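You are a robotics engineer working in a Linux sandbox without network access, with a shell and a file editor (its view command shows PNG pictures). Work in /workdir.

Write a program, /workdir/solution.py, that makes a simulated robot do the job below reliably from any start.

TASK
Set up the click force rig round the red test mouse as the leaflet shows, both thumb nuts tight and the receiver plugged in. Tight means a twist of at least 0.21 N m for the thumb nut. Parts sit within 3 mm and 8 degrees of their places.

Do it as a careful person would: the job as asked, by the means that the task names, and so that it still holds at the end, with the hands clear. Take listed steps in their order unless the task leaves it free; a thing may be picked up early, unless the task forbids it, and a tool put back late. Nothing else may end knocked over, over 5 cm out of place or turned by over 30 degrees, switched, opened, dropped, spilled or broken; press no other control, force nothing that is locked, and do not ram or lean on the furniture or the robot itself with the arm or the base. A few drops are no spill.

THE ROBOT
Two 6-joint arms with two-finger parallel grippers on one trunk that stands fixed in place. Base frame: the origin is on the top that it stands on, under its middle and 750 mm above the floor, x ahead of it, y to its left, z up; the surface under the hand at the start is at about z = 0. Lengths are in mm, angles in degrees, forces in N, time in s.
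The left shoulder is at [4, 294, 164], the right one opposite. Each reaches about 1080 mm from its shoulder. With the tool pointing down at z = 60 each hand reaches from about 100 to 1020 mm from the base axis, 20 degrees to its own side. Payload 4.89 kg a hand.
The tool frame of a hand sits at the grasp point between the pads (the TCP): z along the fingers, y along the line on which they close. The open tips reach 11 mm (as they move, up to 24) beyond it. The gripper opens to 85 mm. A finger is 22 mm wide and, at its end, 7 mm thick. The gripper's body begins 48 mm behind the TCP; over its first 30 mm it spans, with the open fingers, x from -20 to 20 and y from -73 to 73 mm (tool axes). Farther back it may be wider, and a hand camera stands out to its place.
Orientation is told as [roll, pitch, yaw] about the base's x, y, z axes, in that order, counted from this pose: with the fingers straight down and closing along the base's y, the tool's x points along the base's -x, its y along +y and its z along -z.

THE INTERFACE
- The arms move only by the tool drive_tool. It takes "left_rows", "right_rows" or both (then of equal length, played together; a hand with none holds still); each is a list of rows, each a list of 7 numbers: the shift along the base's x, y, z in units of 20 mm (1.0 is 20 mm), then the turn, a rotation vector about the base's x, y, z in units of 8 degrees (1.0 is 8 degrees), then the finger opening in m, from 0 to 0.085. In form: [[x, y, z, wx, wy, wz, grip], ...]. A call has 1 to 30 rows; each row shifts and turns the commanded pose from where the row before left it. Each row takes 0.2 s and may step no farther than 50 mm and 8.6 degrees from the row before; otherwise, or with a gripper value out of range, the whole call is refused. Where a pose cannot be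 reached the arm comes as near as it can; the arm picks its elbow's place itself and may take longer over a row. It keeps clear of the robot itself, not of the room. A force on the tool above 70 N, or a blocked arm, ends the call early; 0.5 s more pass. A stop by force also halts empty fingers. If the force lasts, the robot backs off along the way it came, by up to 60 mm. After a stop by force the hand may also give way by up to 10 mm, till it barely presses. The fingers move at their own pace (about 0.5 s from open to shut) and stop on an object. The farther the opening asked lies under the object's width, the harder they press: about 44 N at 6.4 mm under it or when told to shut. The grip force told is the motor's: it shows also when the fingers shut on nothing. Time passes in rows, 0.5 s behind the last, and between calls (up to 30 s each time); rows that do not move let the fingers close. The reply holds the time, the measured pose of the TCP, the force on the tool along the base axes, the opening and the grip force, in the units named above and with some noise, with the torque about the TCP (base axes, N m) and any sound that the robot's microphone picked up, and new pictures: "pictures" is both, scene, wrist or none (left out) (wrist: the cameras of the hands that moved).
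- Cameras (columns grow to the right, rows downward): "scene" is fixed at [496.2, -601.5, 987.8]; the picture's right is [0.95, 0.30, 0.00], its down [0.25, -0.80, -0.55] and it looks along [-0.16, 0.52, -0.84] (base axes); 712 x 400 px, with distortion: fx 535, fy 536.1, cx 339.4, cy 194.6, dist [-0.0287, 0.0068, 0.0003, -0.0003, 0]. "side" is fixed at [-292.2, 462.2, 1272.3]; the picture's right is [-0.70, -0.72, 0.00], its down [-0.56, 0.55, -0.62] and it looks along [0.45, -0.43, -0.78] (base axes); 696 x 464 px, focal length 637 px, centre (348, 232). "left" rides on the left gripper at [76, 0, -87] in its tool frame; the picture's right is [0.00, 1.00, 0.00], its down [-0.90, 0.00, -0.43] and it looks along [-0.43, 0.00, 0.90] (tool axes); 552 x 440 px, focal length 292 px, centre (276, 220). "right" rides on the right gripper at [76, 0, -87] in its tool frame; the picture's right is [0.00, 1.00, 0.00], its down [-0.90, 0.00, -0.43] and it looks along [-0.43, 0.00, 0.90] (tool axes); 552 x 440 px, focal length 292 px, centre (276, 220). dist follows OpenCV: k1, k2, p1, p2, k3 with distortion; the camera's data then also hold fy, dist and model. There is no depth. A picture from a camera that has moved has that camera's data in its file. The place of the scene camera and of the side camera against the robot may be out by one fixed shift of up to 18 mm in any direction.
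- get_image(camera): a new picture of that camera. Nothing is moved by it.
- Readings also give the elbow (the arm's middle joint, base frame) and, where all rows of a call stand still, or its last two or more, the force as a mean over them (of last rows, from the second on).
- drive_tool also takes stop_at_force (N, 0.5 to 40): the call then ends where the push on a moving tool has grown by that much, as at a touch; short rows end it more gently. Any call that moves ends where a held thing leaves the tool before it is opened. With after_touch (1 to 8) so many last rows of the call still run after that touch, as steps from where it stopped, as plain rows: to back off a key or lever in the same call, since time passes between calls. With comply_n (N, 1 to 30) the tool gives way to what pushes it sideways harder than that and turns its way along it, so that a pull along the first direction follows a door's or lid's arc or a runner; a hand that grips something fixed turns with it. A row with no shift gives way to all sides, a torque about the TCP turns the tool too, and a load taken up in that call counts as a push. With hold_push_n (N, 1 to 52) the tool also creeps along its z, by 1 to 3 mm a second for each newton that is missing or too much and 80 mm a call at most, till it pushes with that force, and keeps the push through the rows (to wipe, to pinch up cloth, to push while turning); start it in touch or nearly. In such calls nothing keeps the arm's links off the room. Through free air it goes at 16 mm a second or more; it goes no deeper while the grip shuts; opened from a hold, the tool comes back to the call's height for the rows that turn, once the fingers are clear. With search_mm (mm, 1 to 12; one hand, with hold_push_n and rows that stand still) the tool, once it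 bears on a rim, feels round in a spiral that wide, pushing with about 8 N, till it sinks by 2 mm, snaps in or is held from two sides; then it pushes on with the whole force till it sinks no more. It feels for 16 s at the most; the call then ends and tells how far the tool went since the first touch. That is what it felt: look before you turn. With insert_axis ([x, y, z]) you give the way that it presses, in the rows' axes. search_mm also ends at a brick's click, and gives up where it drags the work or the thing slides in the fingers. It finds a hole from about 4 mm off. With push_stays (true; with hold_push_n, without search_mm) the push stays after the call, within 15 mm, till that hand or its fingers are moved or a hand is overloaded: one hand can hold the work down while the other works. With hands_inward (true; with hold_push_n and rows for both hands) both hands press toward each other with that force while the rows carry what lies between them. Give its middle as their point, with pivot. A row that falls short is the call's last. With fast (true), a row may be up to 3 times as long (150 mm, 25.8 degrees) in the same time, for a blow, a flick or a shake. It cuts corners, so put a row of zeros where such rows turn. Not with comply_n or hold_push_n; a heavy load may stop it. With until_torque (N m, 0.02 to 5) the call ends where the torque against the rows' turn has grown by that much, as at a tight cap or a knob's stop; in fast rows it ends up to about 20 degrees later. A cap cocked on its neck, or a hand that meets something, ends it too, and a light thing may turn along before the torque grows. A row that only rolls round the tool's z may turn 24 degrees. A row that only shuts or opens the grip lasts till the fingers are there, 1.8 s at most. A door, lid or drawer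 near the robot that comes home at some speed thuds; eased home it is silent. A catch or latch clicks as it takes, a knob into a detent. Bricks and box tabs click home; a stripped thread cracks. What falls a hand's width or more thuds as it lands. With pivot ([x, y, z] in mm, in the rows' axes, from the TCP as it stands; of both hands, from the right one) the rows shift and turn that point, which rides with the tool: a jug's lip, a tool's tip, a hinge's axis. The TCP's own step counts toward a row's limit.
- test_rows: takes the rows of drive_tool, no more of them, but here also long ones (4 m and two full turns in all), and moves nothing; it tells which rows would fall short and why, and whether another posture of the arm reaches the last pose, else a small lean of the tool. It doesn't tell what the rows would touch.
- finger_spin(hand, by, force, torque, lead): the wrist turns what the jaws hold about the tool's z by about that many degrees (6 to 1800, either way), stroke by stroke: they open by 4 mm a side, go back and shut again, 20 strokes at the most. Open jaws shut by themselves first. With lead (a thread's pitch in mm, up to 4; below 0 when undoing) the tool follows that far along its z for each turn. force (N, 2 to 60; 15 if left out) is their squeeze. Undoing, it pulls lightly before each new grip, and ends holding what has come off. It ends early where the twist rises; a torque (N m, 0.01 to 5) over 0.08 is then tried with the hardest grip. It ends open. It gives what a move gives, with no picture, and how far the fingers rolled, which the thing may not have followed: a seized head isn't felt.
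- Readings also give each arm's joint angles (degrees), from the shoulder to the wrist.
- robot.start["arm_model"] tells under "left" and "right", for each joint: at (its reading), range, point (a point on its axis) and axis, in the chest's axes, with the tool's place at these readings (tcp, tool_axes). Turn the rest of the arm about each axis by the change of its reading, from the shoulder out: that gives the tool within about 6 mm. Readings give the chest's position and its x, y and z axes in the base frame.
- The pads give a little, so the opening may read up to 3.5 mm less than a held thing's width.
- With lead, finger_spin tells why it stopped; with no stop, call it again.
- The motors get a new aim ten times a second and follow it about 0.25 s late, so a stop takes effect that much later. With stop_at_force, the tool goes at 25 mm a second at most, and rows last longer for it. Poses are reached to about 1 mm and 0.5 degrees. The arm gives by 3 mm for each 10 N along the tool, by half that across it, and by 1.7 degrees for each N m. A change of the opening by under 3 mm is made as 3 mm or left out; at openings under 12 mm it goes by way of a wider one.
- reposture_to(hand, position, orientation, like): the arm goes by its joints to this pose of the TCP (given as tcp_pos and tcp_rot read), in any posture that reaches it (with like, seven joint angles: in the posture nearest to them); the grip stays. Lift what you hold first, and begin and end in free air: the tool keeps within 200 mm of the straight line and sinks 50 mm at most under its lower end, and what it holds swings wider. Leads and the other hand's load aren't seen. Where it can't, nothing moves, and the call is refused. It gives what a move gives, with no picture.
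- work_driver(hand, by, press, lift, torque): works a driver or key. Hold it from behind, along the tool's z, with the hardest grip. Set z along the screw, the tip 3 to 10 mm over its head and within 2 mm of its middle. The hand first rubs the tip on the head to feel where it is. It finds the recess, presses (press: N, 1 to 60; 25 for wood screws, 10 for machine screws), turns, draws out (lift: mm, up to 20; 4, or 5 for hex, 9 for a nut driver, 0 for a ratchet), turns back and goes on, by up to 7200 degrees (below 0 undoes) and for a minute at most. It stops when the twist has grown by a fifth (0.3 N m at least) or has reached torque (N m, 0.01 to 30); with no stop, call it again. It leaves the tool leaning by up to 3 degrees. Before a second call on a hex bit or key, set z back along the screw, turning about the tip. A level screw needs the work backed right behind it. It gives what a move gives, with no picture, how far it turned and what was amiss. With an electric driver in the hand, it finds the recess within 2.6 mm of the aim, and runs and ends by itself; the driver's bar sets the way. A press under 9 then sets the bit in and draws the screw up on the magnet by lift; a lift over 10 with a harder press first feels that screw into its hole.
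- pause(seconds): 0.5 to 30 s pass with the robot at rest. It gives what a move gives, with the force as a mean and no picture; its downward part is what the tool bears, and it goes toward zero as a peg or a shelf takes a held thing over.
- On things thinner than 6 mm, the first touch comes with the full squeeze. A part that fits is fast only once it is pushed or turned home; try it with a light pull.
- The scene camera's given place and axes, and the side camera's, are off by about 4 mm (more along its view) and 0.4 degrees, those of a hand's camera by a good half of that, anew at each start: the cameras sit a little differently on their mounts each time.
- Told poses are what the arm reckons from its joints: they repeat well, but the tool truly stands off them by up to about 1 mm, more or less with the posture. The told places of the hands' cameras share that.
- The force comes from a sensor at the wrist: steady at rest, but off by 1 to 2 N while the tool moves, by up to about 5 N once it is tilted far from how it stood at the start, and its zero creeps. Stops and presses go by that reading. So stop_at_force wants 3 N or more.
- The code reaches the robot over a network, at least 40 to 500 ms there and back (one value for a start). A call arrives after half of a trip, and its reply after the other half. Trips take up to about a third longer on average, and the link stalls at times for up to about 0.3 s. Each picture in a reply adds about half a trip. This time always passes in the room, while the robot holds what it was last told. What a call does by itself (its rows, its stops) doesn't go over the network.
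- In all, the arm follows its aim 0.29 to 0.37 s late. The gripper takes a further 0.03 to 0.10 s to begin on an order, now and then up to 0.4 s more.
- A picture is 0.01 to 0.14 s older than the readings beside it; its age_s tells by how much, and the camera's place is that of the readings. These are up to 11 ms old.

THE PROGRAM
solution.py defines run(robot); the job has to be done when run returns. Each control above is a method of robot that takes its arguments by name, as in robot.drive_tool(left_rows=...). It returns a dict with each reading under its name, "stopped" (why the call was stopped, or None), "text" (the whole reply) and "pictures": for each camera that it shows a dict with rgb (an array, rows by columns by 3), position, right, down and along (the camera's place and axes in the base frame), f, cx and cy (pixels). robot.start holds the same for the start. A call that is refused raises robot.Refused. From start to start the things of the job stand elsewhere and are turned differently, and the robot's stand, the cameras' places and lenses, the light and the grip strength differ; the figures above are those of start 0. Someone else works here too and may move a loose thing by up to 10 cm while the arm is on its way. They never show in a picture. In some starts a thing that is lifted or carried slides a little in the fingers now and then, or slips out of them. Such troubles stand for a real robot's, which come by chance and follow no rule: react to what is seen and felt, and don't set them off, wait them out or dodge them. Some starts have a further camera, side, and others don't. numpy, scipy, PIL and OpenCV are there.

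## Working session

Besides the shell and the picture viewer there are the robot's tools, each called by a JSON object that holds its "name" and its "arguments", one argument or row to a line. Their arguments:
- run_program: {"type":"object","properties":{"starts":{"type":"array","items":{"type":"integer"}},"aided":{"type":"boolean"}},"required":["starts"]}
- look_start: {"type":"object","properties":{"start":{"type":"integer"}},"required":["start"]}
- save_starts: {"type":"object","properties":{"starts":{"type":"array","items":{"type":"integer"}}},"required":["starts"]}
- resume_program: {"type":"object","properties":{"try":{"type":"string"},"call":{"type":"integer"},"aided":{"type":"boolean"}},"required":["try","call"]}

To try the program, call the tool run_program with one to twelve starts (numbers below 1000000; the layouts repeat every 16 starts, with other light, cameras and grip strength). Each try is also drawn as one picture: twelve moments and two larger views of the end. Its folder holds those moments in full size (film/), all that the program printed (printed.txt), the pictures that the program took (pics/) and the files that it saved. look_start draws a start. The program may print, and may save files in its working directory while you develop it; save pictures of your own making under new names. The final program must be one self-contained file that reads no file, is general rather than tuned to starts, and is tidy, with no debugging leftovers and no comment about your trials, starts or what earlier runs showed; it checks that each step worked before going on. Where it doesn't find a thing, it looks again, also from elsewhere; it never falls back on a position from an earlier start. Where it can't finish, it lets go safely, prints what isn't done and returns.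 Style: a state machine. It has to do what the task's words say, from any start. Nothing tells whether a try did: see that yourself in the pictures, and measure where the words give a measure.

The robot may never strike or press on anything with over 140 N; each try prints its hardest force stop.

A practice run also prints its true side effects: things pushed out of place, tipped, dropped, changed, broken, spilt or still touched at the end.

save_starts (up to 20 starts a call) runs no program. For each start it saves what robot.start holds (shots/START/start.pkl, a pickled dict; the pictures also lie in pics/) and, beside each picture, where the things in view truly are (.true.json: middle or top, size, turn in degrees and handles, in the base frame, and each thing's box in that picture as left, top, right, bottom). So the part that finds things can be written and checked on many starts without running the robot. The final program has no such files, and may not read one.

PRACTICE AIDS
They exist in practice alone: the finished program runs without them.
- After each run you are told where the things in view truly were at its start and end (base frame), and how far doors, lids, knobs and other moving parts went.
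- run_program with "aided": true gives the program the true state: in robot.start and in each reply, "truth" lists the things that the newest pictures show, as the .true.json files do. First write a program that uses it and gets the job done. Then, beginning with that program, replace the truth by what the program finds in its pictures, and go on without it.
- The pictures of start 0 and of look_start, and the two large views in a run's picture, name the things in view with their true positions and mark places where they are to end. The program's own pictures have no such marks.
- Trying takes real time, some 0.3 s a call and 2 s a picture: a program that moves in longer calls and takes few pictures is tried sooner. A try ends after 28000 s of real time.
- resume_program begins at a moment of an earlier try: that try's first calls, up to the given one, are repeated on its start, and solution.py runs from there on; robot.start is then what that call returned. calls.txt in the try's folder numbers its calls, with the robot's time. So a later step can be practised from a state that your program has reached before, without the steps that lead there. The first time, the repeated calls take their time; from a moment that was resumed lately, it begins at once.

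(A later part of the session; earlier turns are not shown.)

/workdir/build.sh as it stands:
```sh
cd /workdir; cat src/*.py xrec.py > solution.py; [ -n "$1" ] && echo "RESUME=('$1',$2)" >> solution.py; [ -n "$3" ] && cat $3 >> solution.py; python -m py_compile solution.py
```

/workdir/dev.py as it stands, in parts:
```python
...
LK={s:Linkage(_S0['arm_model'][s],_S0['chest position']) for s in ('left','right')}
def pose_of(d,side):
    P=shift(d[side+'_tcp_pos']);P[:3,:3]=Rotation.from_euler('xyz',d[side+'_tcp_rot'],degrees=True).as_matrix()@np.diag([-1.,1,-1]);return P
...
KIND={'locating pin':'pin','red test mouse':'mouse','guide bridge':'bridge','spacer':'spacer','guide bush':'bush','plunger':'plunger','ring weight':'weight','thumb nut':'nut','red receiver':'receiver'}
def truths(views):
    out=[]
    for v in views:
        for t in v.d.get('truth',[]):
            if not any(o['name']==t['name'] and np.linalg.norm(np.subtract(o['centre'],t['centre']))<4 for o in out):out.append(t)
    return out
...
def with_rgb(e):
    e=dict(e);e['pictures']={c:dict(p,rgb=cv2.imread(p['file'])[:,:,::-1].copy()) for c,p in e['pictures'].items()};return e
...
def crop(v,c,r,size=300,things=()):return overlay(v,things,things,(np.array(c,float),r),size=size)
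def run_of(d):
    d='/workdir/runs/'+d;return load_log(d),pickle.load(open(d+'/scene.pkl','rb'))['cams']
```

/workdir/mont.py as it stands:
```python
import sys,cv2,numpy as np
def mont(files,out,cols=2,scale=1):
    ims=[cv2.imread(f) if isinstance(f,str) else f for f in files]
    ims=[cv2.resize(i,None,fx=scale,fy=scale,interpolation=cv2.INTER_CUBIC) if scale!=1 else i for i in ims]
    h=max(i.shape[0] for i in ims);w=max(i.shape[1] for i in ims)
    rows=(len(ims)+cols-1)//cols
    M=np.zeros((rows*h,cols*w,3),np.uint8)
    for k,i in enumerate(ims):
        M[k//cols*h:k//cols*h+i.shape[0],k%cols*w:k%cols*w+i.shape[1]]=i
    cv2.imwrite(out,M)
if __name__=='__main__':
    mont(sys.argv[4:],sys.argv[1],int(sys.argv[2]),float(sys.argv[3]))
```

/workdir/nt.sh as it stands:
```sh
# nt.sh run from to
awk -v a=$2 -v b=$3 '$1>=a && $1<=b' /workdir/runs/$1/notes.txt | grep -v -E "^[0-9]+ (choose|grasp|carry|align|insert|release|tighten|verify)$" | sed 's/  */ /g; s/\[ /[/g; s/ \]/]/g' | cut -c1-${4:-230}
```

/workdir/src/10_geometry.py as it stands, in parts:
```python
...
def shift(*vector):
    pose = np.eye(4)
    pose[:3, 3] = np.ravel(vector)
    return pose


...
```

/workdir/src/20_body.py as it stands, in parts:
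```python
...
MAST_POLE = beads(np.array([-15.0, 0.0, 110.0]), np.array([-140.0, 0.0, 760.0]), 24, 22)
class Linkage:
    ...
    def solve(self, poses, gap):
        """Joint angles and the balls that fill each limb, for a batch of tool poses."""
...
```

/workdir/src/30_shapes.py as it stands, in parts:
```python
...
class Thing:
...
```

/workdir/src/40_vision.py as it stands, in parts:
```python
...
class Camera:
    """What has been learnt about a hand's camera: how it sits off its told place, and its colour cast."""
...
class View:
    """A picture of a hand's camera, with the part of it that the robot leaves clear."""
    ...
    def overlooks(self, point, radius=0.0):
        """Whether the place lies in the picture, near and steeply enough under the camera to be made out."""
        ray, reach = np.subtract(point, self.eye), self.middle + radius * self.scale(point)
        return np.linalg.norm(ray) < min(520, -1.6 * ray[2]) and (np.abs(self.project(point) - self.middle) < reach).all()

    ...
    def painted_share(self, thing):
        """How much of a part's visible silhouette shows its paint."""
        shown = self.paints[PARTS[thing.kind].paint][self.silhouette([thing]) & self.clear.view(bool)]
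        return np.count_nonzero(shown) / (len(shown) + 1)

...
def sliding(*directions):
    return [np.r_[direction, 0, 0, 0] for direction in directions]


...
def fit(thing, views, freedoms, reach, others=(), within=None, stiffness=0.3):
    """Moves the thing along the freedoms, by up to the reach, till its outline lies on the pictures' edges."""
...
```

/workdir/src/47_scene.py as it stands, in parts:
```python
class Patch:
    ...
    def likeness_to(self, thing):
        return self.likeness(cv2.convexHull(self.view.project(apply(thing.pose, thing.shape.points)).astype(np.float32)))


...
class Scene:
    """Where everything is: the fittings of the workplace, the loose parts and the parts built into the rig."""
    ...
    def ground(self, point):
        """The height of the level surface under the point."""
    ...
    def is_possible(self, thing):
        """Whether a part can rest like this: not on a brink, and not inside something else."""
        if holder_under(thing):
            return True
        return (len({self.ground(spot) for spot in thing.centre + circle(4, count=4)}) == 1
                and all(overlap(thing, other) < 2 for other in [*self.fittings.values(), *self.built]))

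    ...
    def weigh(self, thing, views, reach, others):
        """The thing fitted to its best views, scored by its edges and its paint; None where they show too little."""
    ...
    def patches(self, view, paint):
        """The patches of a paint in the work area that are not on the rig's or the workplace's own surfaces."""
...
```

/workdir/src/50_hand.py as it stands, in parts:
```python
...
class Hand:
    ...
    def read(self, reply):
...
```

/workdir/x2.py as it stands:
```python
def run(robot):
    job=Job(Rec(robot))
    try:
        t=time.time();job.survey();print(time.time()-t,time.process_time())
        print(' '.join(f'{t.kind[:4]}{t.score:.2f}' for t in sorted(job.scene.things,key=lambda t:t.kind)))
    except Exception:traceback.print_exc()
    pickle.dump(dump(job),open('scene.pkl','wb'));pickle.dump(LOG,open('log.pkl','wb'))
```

```bash
cd /workdir && echo "Job.choose=lambda s:None" > x2.py && sh build.sh "" "" x2.py; tail -3 solution.py
```

```text
    print('done',sum(s.part is not None for s in job.steps),'real',round(time.time()-t),'cpu',round(time.process_time()))
    pickle.dump(dump(job),open('scene.pkl','wb'));pickle.dump(LOG,open('log.pkl','wb'));pickle.dump(GRIPS,open('grips.pkl','wb'));pickle.dump(SNAP,open('snap.pkl','wb'))
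Job.choose=lambda s:None
```

{"name": "run_program", "arguments": {
  "starts": [9,12,13,14,15],
  "aided": true
}}

```text
start 9: the program ran to its end; ended at 79 s after 42 calls; force stops 0; side effects: none; picture: runs/011_start9/film.png
truly, at the start (base frame, mm): locating pin middle [86.0, 126.0, 14.0], turned 5.0 degrees; locating pin middle [401.0, 314.0, 14.0], turned -11.0 degrees; locating pin middle [177.0, 95.0, 14.0], turned -54.0 degrees; locating pin middle [343.0, 299.0, 14.0], turned -33.0 degrees; red test mouse middle [363.0, 221.0, 16.0], turned -179.0 degrees; guide bridge middle [268.0, -298.0, 6.0], turned 15.0 degrees; spacer middle [283.0, 156.0, 20.0], turned -167.0 degrees; guide bush middle [227.0, 425.0, 10.0], turned -10.0 degrees; plunger middle [195.0, 51.0, 8.0], turned -69.0 degrees; ring weight middle [418.0, -4.0, 9.0], turned 86.0 degrees; spacer middle [268.0, 426.0, 20.0], turned 100.0 degrees; guide bush middle [13.0, 207.0, 10.0], turned -106.0 degrees; plunger middle [175.0, -46.0, 8.0], turned 77.0 degrees; ring weight middle [416.0, -232.0, 9.0], turned -97.0 degrees; red receiver middle [343.0, -138.0, 26.0], turned -83.0 degrees; thumb nut middle [209.0, -124.0, 8.0], turned -113.0 degrees
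truly, at the end (base frame, mm): locating pin middle [401.0, 314.0, 14.0], turned -11.0 degrees; locating pin middle [343.0, 299.0, 14.0], turned -33.0 degrees; red test mouse middle [363.0, 221.0, 16.0], turned -179.0 degrees; guide bridge middle [268.0, -298.0, 6.0], turned 15.0 degrees; spacer middle [283.0, 156.0, 20.0], turned -167.0 degrees; guide bush middle [227.0, 425.0, 10.0], turned -10.0 degrees; plunger middle [195.0, 51.0, 8.0], turned -69.0 degrees; ring weight middle [418.0, -4.0, 9.0], turned 86.0 degrees; spacer middle [268.0, 426.0, 20.0], turned 100.0 degrees; guide bush middle [13.0, 207.0, 10.0], turned -106.0 degrees; plunger middle [175.0, -46.0, 8.0], turned 77.0 degrees; ring weight middle [416.0, -232.0, 9.0], turned -97.0 degrees; red receiver middle [343.0, -138.0, 26.0], turned -83.0 degrees; thumb nut middle [209.0, -124.0, 8.0], turned -113.0 degrees; thumb nut middle [409.0, -98.0, 8.0], turned -48.0 degrees; leaflet middle [557.0, 14.0, 133.0], turned -88.0 degrees
done 0 real 114 cpu 26

start 12: the program ran to its end; ended at 83 s after 42 calls; force stops 0; side effects: none; picture: runs/011_start12/film.png
truly, at the start (base frame, mm): locating pin middle [576.0, 297.0, 14.0], turned 124.0 degrees; locating pin middle [211.0, 174.0, 14.0], turned -99.0 degrees; locating pin middle [215.0, 56.0, 14.0], turned -77.0 degrees; locating pin middle [140.0, 258.0, 14.0], turned -60.0 degrees; red test mouse middle [416.0, 211.0, 16.0], turned -67.0 degrees; guide bridge middle [257.0, -280.0, 6.0], turned 132.0 degrees; spacer middle [517.0, 350.0, 20.0], turned 100.0 degrees; guide bush middle [468.0, 333.0, 10.0], turned -128.0 degrees; plunger middle [449.0, 156.0, 8.0], turned -133.0 degrees; ring weight middle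 [467.0, 18.0, 9.0], turned -96.0 degrees; spacer middle [393.0, 367.0, 20.0], turned -113.0 degrees; guide bush middle [209.0, 214.0, 10.0], turned 73.0 degrees; plunger middle [188.0, 377.0, 8.0], turned 70.0 degrees; ring weight middle [447.0, -140.0, 9.0], turned 113.0 degrees; red receiver middle [378.0, -118.0, 26.0], turned -91.0 degrees; thumb nut middle [380.0, -348.0, 8.0], turned -137.0 degrees
truly, at the end (base frame, mm): locating pin middle [576.0, 297.0, 14.0], turned 124.0 degrees; locating pin middle [211.0, 174.0, 14.0], turned -99.0 degrees; locating pin middle [140.0, 258.0, 14.0], turned -60.0 degrees; red test mouse middle [416.0, 211.0, 16.0], turned -67.0 degrees; guide bridge middle [257.0, -280.0, 6.0], turned 132.0 degrees; spacer middle [517.0, 350.0, 20.0], turned 100.0 degrees; guide bush middle [468.0, 333.0, 10.0], turned -128.0 degrees; plunger middle [449.0, 156.0, 8.0], turned -133.0 degrees; ring weight middle [467.0, 18.0, 9.0], turned -96.0 degrees; spacer middle [393.0, 367.0, 20.0], turned -113.0 degrees; guide bush middle [209.0, 214.0, 10.0], turned 73.0 degrees; plunger middle [188.0, 377.0, 8.0], turned 70.0 degrees; ring weight middle [447.0, -140.0, 9.0], turned 113.0 degrees; red receiver middle [378.0, -118.0, 26.0], turned -91.0 degrees; thumb nut middle [380.0, -348.0, 8.0], turned -137.0 degrees; thumb nut middle [251.0, -31.0, 8.0], turned 83.0 degrees
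done 0 real 108 cpu 24

start 13: the program ran to its end; ended at 76 s after 42 calls; force stops 0; side effects: none; picture: runs/011_start13/film.png
truly, at the start (base frame, mm): locating pin middle [198.0, 246.0, 14.0], turned 31.0 degrees; locating pin middle [449.0, 288.0, 14.0], turned 82.0 degrees; locating pin middle [234.0, 131.0, 14.0], turned 170.0 degrees; locating pin middle [125.0, 225.0, 14.0], turned -32.0 degrees; red test mouse middle [448.0, 220.0, 16.0], turned 82.0 degrees; guide bridge middle [398.0, -158.0, 6.0], turned -4.0 degrees; spacer middle [58.0, 253.0, 20.0], turned -35.0 degrees; guide bush middle [198.0, -30.0, 10.0], turned 61.0 degrees; plunger middle [542.0, 317.0, 8.0], turned 109.0 degrees; ring weight middle [499.0, -285.0, 9.0], turned -56.0 degrees; spacer middle [451.0, 83.0, 20.0], turned 149.0 degrees; guide bush middle [440.0, 457.0, 10.0], turned -18.0 degrees; plunger middle [407.0, 392.0, 8.0], turned 76.0 degrees; ring weight middle [482.0, -41.0, 9.0], turned 134.0 degrees; red receiver middle [210.0, -122.0, 26.0], turned -68.0 degrees; thumb nut middle [504.0, -363.0, 8.0], turned 128.0 degrees
truly, at the end (base frame, mm): locating pin middle [198.0, 246.0, 14.0], turned 31.0 degrees; locating pin middle [449.0, 288.0, 14.0], turned 82.0 degrees; locating pin middle [234.0, 131.0, 14.0], turned 170.0 degrees; locating pin middle [125.0, 225.0, 14.0], turned -32.0 degrees; red test mouse middle [448.0, 220.0, 16.0], turned 82.0 degrees; guide bridge middle [398.0, -158.0, 6.0], turned -4.0 degrees; spacer middle [58.0, 253.0, 20.0], turned -35.0 degrees; guide bush middle [198.0, -30.0, 10.0], turned 61.0 degrees; plunger middle [542.0, 317.0, 8.0], turned 109.0 degrees; ring weight middle [499.0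, -285.0, 9.0], turned -56.0 degrees; spacer middle [451.0, 83.0, 20.0], turned 149.0 degrees; guide bush middle [440.0, 457.0, 10.0], turned -18.0 degrees; plunger middle [407.0, 392.0, 8.0], turned 76.0 degrees; ring weight middle [482.0, -41.0, 9.0], turned 134.0 degrees; red receiver middle [210.0, -122.0, 26.0], turned -68.0 degrees; thumb nut middle [504.0, -363.0, 8.0], turned 128.0 degrees
done 0 real 104 cpu 23

start 14: the program ran to its end; ended at 83 s after 42 calls; force stops 0; side effects: none; picture: runs/011_start14/film.png
truly, at the start (base frame, mm): locating pin middle [326.0, 201.0, 14.0], turned -128.0 degrees; locating pin middle [384.0, 205.0, 14.0], turned 143.0 degrees; locating pin middle [148.0, 77.0, 14.0], turned -111.0 degrees; locating pin middle [440.0, 218.0, 14.0], turned -167.0 degrees; red test mouse middle [143.0, -27.0, 16.0], turned -88.0 degrees; guide bridge middle [346.0, -470.0, 6.0], turned -90.0 degrees; spacer middle [403.0, -114.0, 20.0], turned -171.0 degrees; guide bush middle [218.0, 299.0, 10.0], turned 63.0 degrees; plunger middle [490.0, 175.0, 8.0], turned -102.0 degrees; ring weight middle [377.0, -337.0, 9.0], turned 90.0 degrees; spacer middle [231.0, 234.0, 20.0], turned -148.0 degrees; guide bush middle [379.0, -9.0, 10.0], turned -34.0 degrees; plunger middle [109.0, -119.0, 8.0], turned 110.0 degrees; ring weight middle [407.0, -267.0, 9.0], turned 65.0 degrees; red receiver middle [254.0, -298.0, 26.0], turned -93.0 degrees; thumb nut middle [472.0, -449.0, 8.0], turned -174.0 degrees
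truly, at the end (base frame, mm): locating pin middle [326.0, 201.0, 14.0], turned -128.0 degrees; locating pin middle [384.0, 205.0, 14.0], turned 143.0 degrees; locating pin middle [148.0, 77.0, 14.0], turned -111.0 degrees; locating pin middle [440.0, 218.0, 14.0], turned -167.0 degrees; red test mouse middle [143.0, -27.0, 16.0], turned -88.0 degrees; guide bridge middle [346.0, -470.0, 6.0], turned -90.0 degrees; spacer middle [403.0, -114.0, 20.0], turned -171.0 degrees; guide bush middle [218.0, 299.0, 10.0], turned 63.0 degrees; plunger middle [490.0, 175.0, 8.0], turned -102.0 degrees; ring weight middle [377.0, -337.0, 9.0], turned 90.0 degrees; spacer middle [231.0, 234.0, 20.0], turned -148.0 degrees; guide bush middle [379.0, -9.0, 10.0], turned -34.0 degrees; plunger middle [109.0, -119.0, 8.0], turned 110.0 degrees; ring weight middle [407.0, -267.0, 9.0], turned 65.0 degrees; red receiver middle [254.0, -298.0, 26.0], turned -93.0 degrees; thumb nut middle [472.0, -449.0, 8.0], turned -174.0 degrees
done 0 real 111 cpu 27

start 15: the program ran to its end; ended at 85 s after 42 calls; force stops 0; side effects: none; picture: runs/011_start15/film.png
truly, at the start (base frame, mm): locating pin middle [536.0, 252.0, 14.0], turned 40.0 degrees; locating pin middle [233.0, -107.0, 14.0], turned -18.0 degrees; locating pin middle [166.0, -71.0, 14.0], turned -23.0 degrees; locating pin middle [556.0, 211.0, 14.0], turned -59.0 degrees; red test mouse middle [416.0, 134.0, 16.0], turned -15.0 degrees; guide bridge middle [568.0, -396.0, 6.0], turned -27.0 degrees; spacer middle [389.0, 291.0, 20.0], turned 48.0 degrees; guide bush middle [98.0, 64.0, 10.0], turned -5.0 degrees; plunger middle [170.0, -223.0, 8.0], turned -6.0 degrees; ring weight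 middle [232.0, -169.0, 9.0], turned 167.0 degrees; spacer middle [306.0, 332.0, 20.0], turned -88.0 degrees; guide bush middle [212.0, -6.0, 10.0], turned -91.0 degrees; plunger middle [173.0, 157.0, 8.0], turned 84.0 degrees; ring weight middle [450.0, -194.0, 9.0], turned 17.0 degrees; red receiver middle [236.0, -265.0, 26.0], turned -81.0 degrees; thumb nut middle [356.0, -246.0, 8.0], turned -142.0 degrees
truly, at the end (base frame, mm): locating pin middle [536.0, 252.0, 14.0], turned 40.0 degrees; locating pin middle [233.0, -107.0, 14.0], turned -18.0 degrees; locating pin middle [556.0, 211.0, 14.0], turned -59.0 degrees; red test mouse middle [416.0, 134.0, 16.0], turned -15.0 degrees; guide bridge middle [568.0, -396.0, 6.0], turned -27.0 degrees; spacer middle [389.0, 291.0, 20.0], turned 48.0 degrees; guide bush middle [98.0, 64.0, 10.0], turned -5.0 degrees; plunger middle [170.0, -223.0, 8.0], turned -6.0 degrees; ring weight middle [232.0, -169.0, 9.0], turned 167.0 degrees; spacer middle [306.0, 332.0, 20.0], turned -88.0 degrees; guide bush middle [212.0, -6.0, 10.0], turned -91.0 degrees; plunger middle [173.0, 157.0, 8.0], turned 84.0 degrees; ring weight middle [450.0, -194.0, 9.0], turned 17.0 degrees; red receiver middle [236.0, -265.0, 26.0], turned -81.0 degrees; thumb nut middle [356.0, -246.0, 8.0], turned -142.0 degrees; thumb nut middle [275.0, -339.0, 8.0], turned 65.0 degrees
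done 0 real 99 cpu 23
```

```bash
cd /workdir && export OMP_NUM_THREADS=1 && grep -h -E "^[0-9]+ brid0" runs/01[01]*/notes.txt; sh nt.sh 010_start4 390 505 120; sh nt.sh 010_start4 231 250 120; cat > t1.py <<'EOF'
exec(open('dev.py').read())
S=pickle.load(open('runs/010_start4/snap.pkl','rb'))
for n,D in S.items():print(n,[(p[:3,3].round().tolist(),round(float(s),2)) for k,p,s in D['loose'] if k=='plunger'],len(D['loose'])+len(D['built']))
EOF
python t1.py
```

```text
42 brid0.63 bush0.72 bush0.69 hold0.59 leaf0.79 mast1.00 mous0.58 nut0.74 nut0.68 pin0.86 pin0.82 pin0.80 pin0.43 plat0.57 plun0.62 plun0.55 rack0.52 rece0.61 spac0.83 spac0.82 weig0.68 weig0.67
42 brid0.78 bush0.87 bush0.82 hold0.77 leaf0.63 mast1.00 mous0.59 nut0.86 nut0.84 pin0.92 pin0.87 pin0.83 pin0.81 plat0.62 plun0.67 plun0.64 rack0.84 rece0.61 spac0.92 spac0.88 weig0.82 weig0.79
42 brid0.62 bush0.77 bush0.68 hold0.56 leaf0.72 mast1.00 mous0.61 nut0.76 nut0.69 pin0.79 pin0.78 pin0.76 pin0.73 plat0.58 plun0.65 plun0.60 rack0.52 rece0.74 spac0.86 spac0.79 weig0.64 weig0.63
42 brid0.77 bush0.73 bush0.68 hold0.65 leaf0.81 mast1.00 mous0.59 nut0.82 nut0.79 pin0.83 pin0.79 pin0.70 pin0.41 plat0.70 plun0.59 plun0.54 rack0.49 rece0.71 spac0.86 spac0.81 weig0.74 weig0.72
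42 brid0.80 bush0.90 bush0.89 hold0.78 leaf0.71 mast1.00 mous0.53 nut0.85 nut0.77 pin0.89 pin0.85 pin0.78 pin0.73 plat0.71 plun0.69 plun0.65 rack0.75 rece0.73 spac0.94 spac0.93 weig0.74 weig0.71
42 brid0.75 bush0.80 bush0.77 hold0.70 leaf0.62 mast1.00 mous0.77 nut0.82 nut0.77 pin0.89 pin0.85 pin0.76 pin0.66 plat0.62 plun0.72 plun0.66 rack0.82 rece0.70 spac0.93 spac0.89 weig0.69 weig0.69
42 brid0.71 bush0.88 bush0.75 hold0.49 leaf0.79 mast1.00 mous0.68 nut0.86 nut0.84 pin0.84 pin0.79 pin0.76 pin0.61 plat0.58 plun0.73 plun0.69 rack0.62 rece0.77 spac0.88 spac0.87 weig0.82 weig0.78
42 brid0.79 bush0.88 bush0.66 hold0.66 leaf0.71 mast1.00 mous0.68 nut0.85 nut0.74 pin0.87 pin0.79 pin0.75 pin0.72 plat0.53 plun0.82 plun0.69 rack0.65 rece0.84 spac0.93 spac0.81 weig0.79 weig0.66
42 brid0.71 bush0.93 bush0.86 hold0.67 leaf0.76 mast1.00 mous0.62 nut0.80 nut0.69 pin0.90 pin0.86 pin0.81 pin0.70 plat0.66 plun0.68 plun0.51 rack0.71 rece0.72 spac0.89 spac0.82 weig0.77 weig0.73
42 brid0.81 bush0.81 bush0.76 hold0.87 leaf0.87 mast1.00 mous0.60 nut0.83 nut0.82 pin0.78 pin0.70 plat0.64 plun0.82 plun0.58 rack0.74 rece0.69 spac0.81 spac0.81 weig0.81 weig0.71
42 brid0.62 bush0.79 hold0.60 leaf0.74 mast1.00 mous0.68 nut0.82 nut0.76 pin0.93 pin0.90 pin0.73 pin0.63 plat0.60 plun0.70 plun0.66 rack0.82 rece0.76 spac0.94 spac0.77 weig0.80 weig0.66
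390 rig [0.96 -0.45 0.12] -0.11 0.61 184
390 check [-0.04 -0.04 -0.13] 0.66 68
390 search
499 plunger 2 approach
499 plan left [437.25 121.33 7.86] [403.03 116.11 27.51] [35.27 0. 64.09] True 6.9 20.0
502 seen [0.15 0.63 0.] 0.81 80.7
231 rig [0.41 0.44 0.14] -0.03 0.56 307
231 check [0.05 -0. 0.33] 0.66 64
231 bridge approach
231 plan left [471.9 -267.74 6.] [471.9 -267.74 26.5] [0. 0. 26.5] True 1.83 46.0
233 seen [-0.08 -0.05 0.] 0.84 0.0
237 TROUBLE the fingers met something on their way down
237 recover
241 bridge approach
241 plan left [491.15 -322.32 6.] [491.15 -322.32 26.5] [0. 0. 26.5] True 1.18 46.0
243 seen [0.18 0.24 0.] 0.82 0.0
248 shut 32.0 32 [0.07 -0.02 0.9] [-0.8 0.51 0.97] 35.6
249 grip [-0.22 0. 0.77] 0.77 239
42 [([303.0, 320.0, 2.0], 0.72), ([471.0, 128.0, 2.0], 0.66)] 17
65 [([471.0, 127.0, 2.0], 0.74), ([303.0, 320.0, 2.0], 0.72)] 17
88 [([304.0, 319.0, 2.0], 0.72), ([471.0, 128.0, 2.0], 0.66)] 17
111 [([304.0, 319.0, 2.0], 0.72), ([471.0, 128.0, 2.0], 0.66)] 17
134 [([304.0, 319.0, 2.0], 0.72), ([471.0, 128.0, 2.0], 0.66)] 17
159 [([304.0, 319.0, 2.0], 0.72), ([471.0, 128.0, 2.0], 0.66)] 17
183 [([304.0, 319.0, 2.0], 0.72), ([471.0, 128.0, 2.0], 0.66)] 17
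207 [([304.0, 319.0, 2.0], 0.73), ([471.0, 127.0, 2.0], 0.56)] 17
231 [([304.0, 319.0, 2.0], 0.73), ([471.0, 127.0, 2.0], 0.56)] 17
241 [([304.0, 319.0, 2.0], 0.73), ([471.0, 127.0, 2.0], 0.56)] 17
265 [([304.0, 319.0, 2.0], 0.73), ([525.0, -281.0, 2.0], 0.65)] 17
293 [([304.0, 319.0, 2.0], 0.73), ([525.0, -281.0, 2.0], 0.65)] 17
320 [([304.0, 319.0, 2.0], 0.73), ([525.0, -281.0, 2.0], 0.65)] 17
343 [([304.0, 319.0, 2.0], 0.73), ([525.0, -281.0, 2.0], 0.65)] 17
366 [([304.0, 319.0, 2.0], 0.73), ([525.0, -281.0, 2.0], 0.65)] 17
390 [([525.0, -281.0, 2.0], 0.65)] 17
499 [([471.0, 126.0, 2.0], 0.7)] 17
525 [] 17
550 [] 17
578 [] 16
704 [] 16
802 [] 16
```

```bash
cd /workdir && export OMP_NUM_THREADS=1 && cat >> dev.py <<'EOF'
def note(*a):pass
def said(h):return ''
def full_view(L,i,cams):
    n,kw,e=L[i];c=kw['camera'];d=[x[2] for x in L[:i] if 'left_tcp_pos' in x[2]][-1]
    balls=[b[0] for s in LK for n,b in LK[s].solve(pose_of(d,s)[None],d[s+'_finger_gap'])[1].items() if s!=c or n not in('hand','wrist')]
    v=View(with_rgb(e)['pictures'][c],Camera(*[np.array(x).tolist() if k else x for k,x in enumerate(cams[c])]),d[c+'_tcp_pos'],d[c+'_finger_gap'],np.vstack(balls+[MAST_POLE]));v.side=c;v.d=e;v.i=i;return v
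def survey_views(d,n=46):
    L,C=run_of(d);return [full_view(L,i,C) for i in [i for i in range(min(len(L),n+1)) if L[i][0]=='get_image'][:18]],L
def scene_at(d,n=None):
    D=pickle.load(open(f'/workdir/runs/{d}/snap.pkl','rb'))[n] if n else pickle.load(open(f'/workdir/runs/{d}/scene.pkl','rb'));sc=Scene()
    sc.fittings={k:Thing(k,p,s) for k,p,s in D['fittings']};sc.loose=[Thing(*t) for t in D['loose']];sc.built=[Thing(*t) for t in D['built']];return sc
EOF
cat > t1.py <<'EOF'
exec(open('dev.py').read())
ims=[]
for d in ('011_start14','011_start15','010_start0','010_start11'):
    vs,L=survey_views(d,42);sc=scene_at(d,42)
    for t in truths(vs):
        if t['name'] in KIND:
            k=KIND[t['name']];m=[x for x in sc.loose if x.kind==k and np.linalg.norm(x.centre-t['centre'])<5]
            if not m or m[0].score<.5:
                th=Thing(k,shift(*t['centre'][:2],0));print(d,k,t['centre'],[x.score for x in m],sc.ground(th.centre),sc.is_possible(th),sc.weigh(th,vs,3,list(sc.fittings.values())).score)
                near=sorted([v for v in vs if v.overlooks(th.centre)],key=lambda v:np.linalg.norm(v.eye-th.centre))[:4]
                for v in near:
                    f=fit(th,[v],sliding(X,Y),3);print('  ',v.i,round(f.score,2),round(f.share,2),round(v.painted_share(th),2),[round(p.likeness_to(th),2) for p in sc.patches(v,'white') if np.linalg.norm(p.spot-th.centre)<25]);ims.append(crop(v,th.centre,50,200))
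                ims+=[np.zeros((200,200,3),np.uint8)]*(4-len(near))
L,C=run_of('010_start4');v=full_view(L,243,C);t=[t for t in scene_at('010_start4',265).loose if t.kind=='plunger'][1];ims.append(crop(v,t.centre,70,200,[t]))
mont(ims,'o.png',8)
EOF
python t1.py
```

```text
Traceback (most recent call last):
  File "/workdir/t1.py", line 4, in <module>
    vs,L=survey_views(d,42);sc=scene_at(d,42)
                               ~~~~~~~~^^^^^^
  File "<string>", line 125, in scene_at
KeyError: 42
```

View /workdir/o.png

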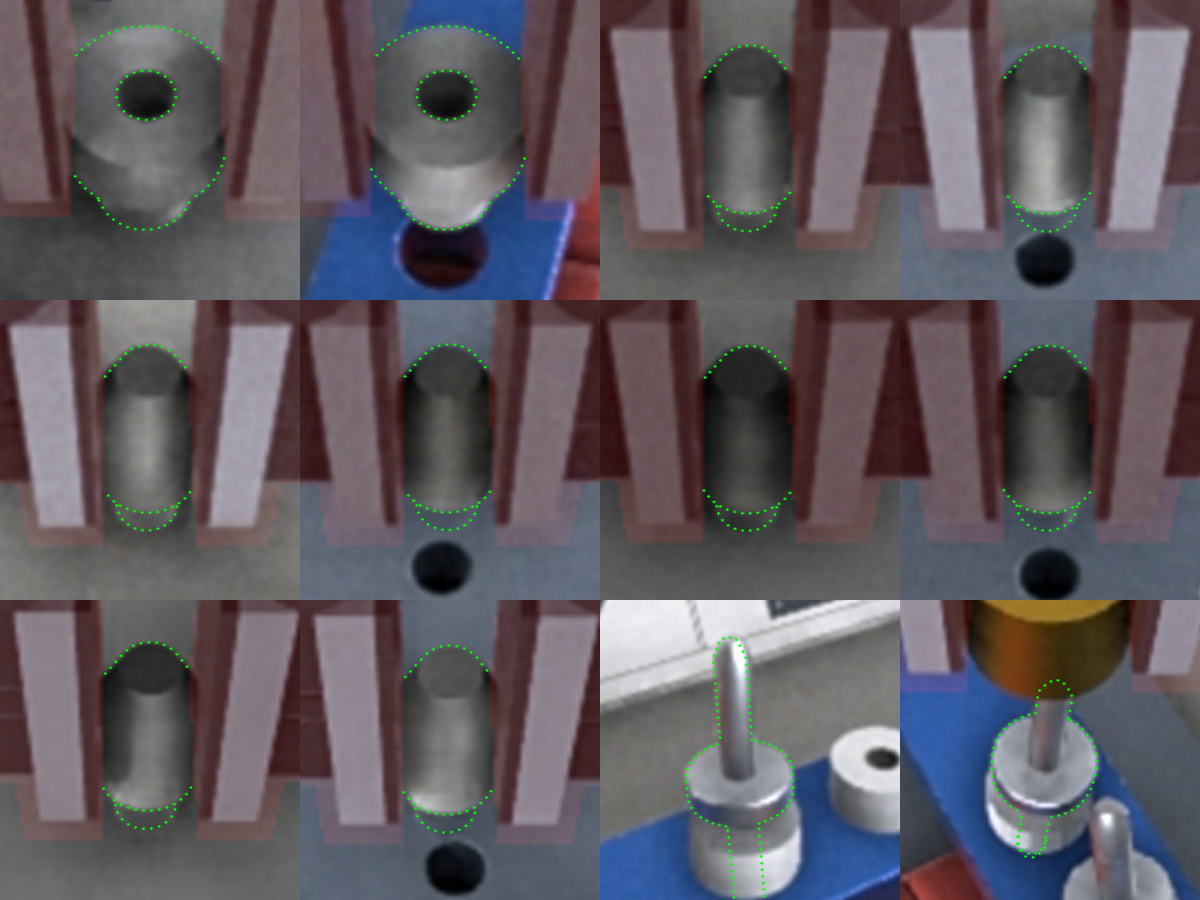

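```bash
cd /workdir && ls && wc -l src/* && cat build.sh && cat src/10_geometry.py src/20_body.py
```

```text
__pycache__
build.sh
dev.py
ed.py
k2.npy
m1.py
m2.py
m3.py
m4.py
m5.py
m6.py
m7.py
m8.py
m9.py
meas.py
mont.py
nt.sh
o.png
pics
runs
shots
slid.py
solution.py
src
start0
t1.py
top.py
v
x1.py
x2.py
xlib.py
xrec.py
   93 src/10_geometry.py
   98 src/20_body.py
  198 src/30_shapes.py
  248 src/40_vision.py
   84 src/45_finding.py
  186 src/47_scene.py
  228 src/50_hand.py
  203 src/60_planning.py
  324 src/70_job.py
 1662 total
cd /workdir; cat src/*.py xrec.py > solution.py; [ -n "$1" ] && echo "RESUME=('$1',$2)" >> solution.py; [ -n "$3" ] && cat $3 >> solution.py; python -m py_compile solution.py
"""Sets up the click force rig round the red test mouse, in the order of its leaflet.

Lengths are in mm, angles in degrees, forces in N. A pose is a 4 x 4 matrix in the base frame.
"""
import functools
import itertools
from dataclasses import dataclass, field

import cv2
import numpy as np
from scipy.optimize import least_squares
from scipy.sparse.csgraph import dijkstra
from scipy.spatial import ConvexHull, cKDTree
from scipy.spatial.transform import Rotation

# ---------------------------------------------------------------------------- geometry

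X, Y, Z = np.eye(3)


class Trouble(Exception):
    """A step did not work out as planned."""


def shift(*vector):
    pose = np.eye(4)
    pose[:3, 3] = np.ravel(vector)
    return pose


def turn(axis, degrees=1.0):
    """The rotation about the axis by its length times the degrees."""
    pose = np.eye(4)
    pose[:3, :3] = cv2.Rodrigues(np.radians(degrees) * np.asarray(axis, float))[0]
    return pose


def apply(pose, points):
    return np.asarray(points, float) @ pose[:3, :3].T + pose[:3, 3]


def inverse(pose):
    return np.linalg.inv(pose)


def unit(vectors):
    return vectors / (np.linalg.norm(vectors, axis=-1, keepdims=True) + 1e-12)


def heading(vector):
    return float(np.degrees(np.arctan2(vector[1], vector[0])))


def wrapped(degrees, period=360.0):
    return (degrees + period / 2) % period - period / 2


def rotation_between(start, end):
    """The rotation vector, in degrees and base axes, that turns one pose into the other."""
    return Rotation.from_matrix(end[:3, :3] @ start[:3, :3].T).as_rotvec(degrees=True)


def distance(first, second):
    return float(np.linalg.norm(first[:3, 3] - second[:3, 3]))


def raised(pose, height):
    return shift(0, 0, height) @ pose


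def upright(point, yaw=0.0):
    return shift(point) @ turn(Z, yaw)


def tool_pose(point, yaw=0.0, lean=0.0):
    """The tool pointing down; a positive lean raises its camera's side."""
    return upright(point, yaw) @ turn(Y, 180.0 + lean)


def box_corners(low, high):
    return np.array(list(itertools.product(*zip(low, high))), float)


def circle(radius, z=0.0, centre=(0.0, 0.0), count=32):
    angles = np.arange(count) * 2 * np.pi / count
    return np.c_[centre[0] + radius * np.cos(angles), centre[1] + radius * np.sin(angles), np.full(count, z)]


def rectangle(half_x, half_y, z, centre=(0.0, 0.0)):
    return np.array([[centre[0] + a * half_x, centre[1] + b * half_y, z]
                     for a, b in ((1, 1), (-1, 1), (-1, -1), (1, -1))], float)


# ---------------------------------------------------------------------------- the robot's body

CAMERA_MOUNT = shift(75.7, 0, -87.3) @ turn(Y, -25.55) @ turn(Z, 90)
WIDE_OPEN = 85.0


def tip_reach(gap):
    """How far the finger tips, which swing on links, reach beyond the TCP."""
    return float(np.sqrt(57.15 ** 2 - (gap / 2 - 5.6) ** 2)) - 32.75


def hand_boxes(gap):
    """The hand as boxes in the tool frame; the first two are the pads."""
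    tip, half = tip_reach(gap), gap / 2
    finger = [(11, half, half + 7.5, tip - 38, tip),
              (8, half, half + 14, tip - 38, tip - 8),
              (13.5, half, half + 22, tip - 56, tip - 38),
              (13.5, half, max(half + 31, 44), -58, tip - 45),
              (20, min(half, 22), half + 16, -60, tip - 58),
              (14, 0, max(half + 31, 66), -98, -56)]
    boxes = []
    for half_x, inner, outer, back, front in finger:
        boxes += [[(-half_x, inner, back), (half_x, outer, front)], [(-half_x, -outer, back), (half_x, -inner, front)]]
    boxes += [[(-32, -42, -85), (32, 42, -56)], [(-40, -42, -150), (40, 42, -80)],
              [(-64, -17, -118), (-30, 17, -64)], [(30, -17, -128), (104, 17, -80)]]
    return np.array(boxes, float)


def beads(start, end, radius, count):
    """Balls (x, y, z, radius) in a row, for a batch of poses."""
    share = np.linspace(0, 1, count)[:, None]
    centres = start[..., None, :] * (1 - share) + end[..., None, :] * share
    return np.concatenate([centres, np.full(centres.shape[:-1] + (1,), float(radius))], axis=-1)


def ball_gap(first, second):
    """The least gap between two sets of balls, for each pose of the batch."""
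    a, b = first[..., :3], np.swapaxes(second[..., :3], -1, -2)
    apart = np.sqrt(np.abs((a * a).sum(-1, keepdims=True) + (b * b).sum(-2, keepdims=True) - 2 * a @ b))
    return (apart - first[..., :, None, 3] - second[..., None, :, 3]).min(axis=(-1, -2))


MAST_POLE = beads(np.array([-15.0, 0.0, 110.0]), np.array([-140.0, 0.0, 760.0]), 24, 22)


class Linkage:
    """An arm's kinematics in its working posture, elbow up and wrist ahead."""
    UPPER, FORE, SIDESTEP, WRIST, TOOL = 425.0, 392.0, 134.0, 100.0, 242.0

    def __init__(self, model, chest):
        self.foot = np.add(chest, model["point"][0])
        self.sense = float(np.sign(model["axis"][0][2]))
        self.limits = np.delete(np.array(model["range"]), 2, axis=0)

    def easy_yaw(self, point):
        """The yaw of a tool pointing down at this point that leaves the last joint in the middle of its range."""
        flat = (point - self.foot)[:2]
        return heading(flat) - self.sense * np.degrees(np.arcsin(min(self.SIDESTEP / np.linalg.norm(flat), 1.0)))

    def solve(self, poses, gap):
        """Joint angles and the balls that fill each limb, for a batch of tool poses."""
        tcp, across, closing, along = (poses[:, :3, k] for k in (3, 0, 1, 2))
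        knuckle = tcp - self.TOOL * along
        flat = knuckle - self.foot
        radius = np.maximum(np.hypot(flat[:, 0], flat[:, 1]), self.SIDESTEP)
        swing = np.arctan2(flat[:, 1], flat[:, 0]) - self.sense * np.arcsin(self.SIDESTEP / radius)
        ahead = np.c_[np.cos(swing), np.sin(swing), 0 * swing]
        aside = self.sense * np.cross(Z, ahead)
        wrist_axis = self.sense * unit(np.cross(along, aside))
        wrist = knuckle - self.WRIST * wrist_axis
        out, up = ((wrist - self.foot) * ahead).sum(1), wrist[:, 2] - self.foot[2]
        cosine = (out ** 2 + up ** 2 - self.UPPER ** 2 - self.FORE ** 2) / (2 * self.UPPER * self.FORE)
        bend = np.arccos(np.clip(cosine, -1, 1))
        lift = np.arctan2(out, up) - np.arctan2(self.FORE * np.sin(bend), self.UPPER + self.FORE * np.cos(bend))
        nod = lift + bend + np.arctan2(wrist_axis[:, 2], (wrist_axis * ahead).sum(1))
        cant = np.arccos(np.clip((along * aside).sum(1), -1, 1))
        roll = self.sense * np.arctan2((wrist_axis * closing).sum(1), -(wrist_axis * across).sum(1))
        joints = np.degrees(np.c_[self.sense * swing, lift, bend, nod, cant, roll])

        foot = self.foot + 0 * tcp
        elbow = foot + self.UPPER * (np.sin(lift)[:, None] * ahead + np.cos(lift)[:, None] * Z)
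        spread = (gap / 2 + 8) * closing
        limbs = {
            "shoulder": [beads(foot - 130 * Z, foot + 20 * Z, 62, 5), beads(foot + 40 * aside, foot + 158 * aside, 60, 4)],
            "upper": [beads(foot + 138 * aside, elbow + 138 * aside, 50, 11),
                      beads(elbow + 27 * aside, elbow + 147 * aside, 56, 3)],
            "fore": [beads(elbow + 7 * aside, wrist - 127 * aside, 40, 11)],
            "wrist": [beads(wrist - 147 * aside, wrist, 40, 5), beads(wrist - 10 * wrist_axis, knuckle, 40, 4),
                      beads(knuckle - 20 * along, knuckle + 80 * along, 40, 4)],
            "hand": [beads(tcp - 140 * along, tcp - 90 * along, 42, 3),
                     beads(tcp - 105 * along + 84 * across, tcp - 90 * along - 46 * across, 26, 2),
                     beads(tcp - 72 * along - 46 * closing, tcp - 72 * along + 46 * closing, 26, 2),
                     beads(tcp - 32 * along + spread + 8 * closing, tcp + 10 * along + spread, 15, 3),
                     beads(tcp - 32 * along - spread - 8 * closing, tcp + 10 * along - spread, 15, 3)],
        }
        return joints, {name: np.concatenate(rows, axis=1) for name, rows in limbs.items()}
```

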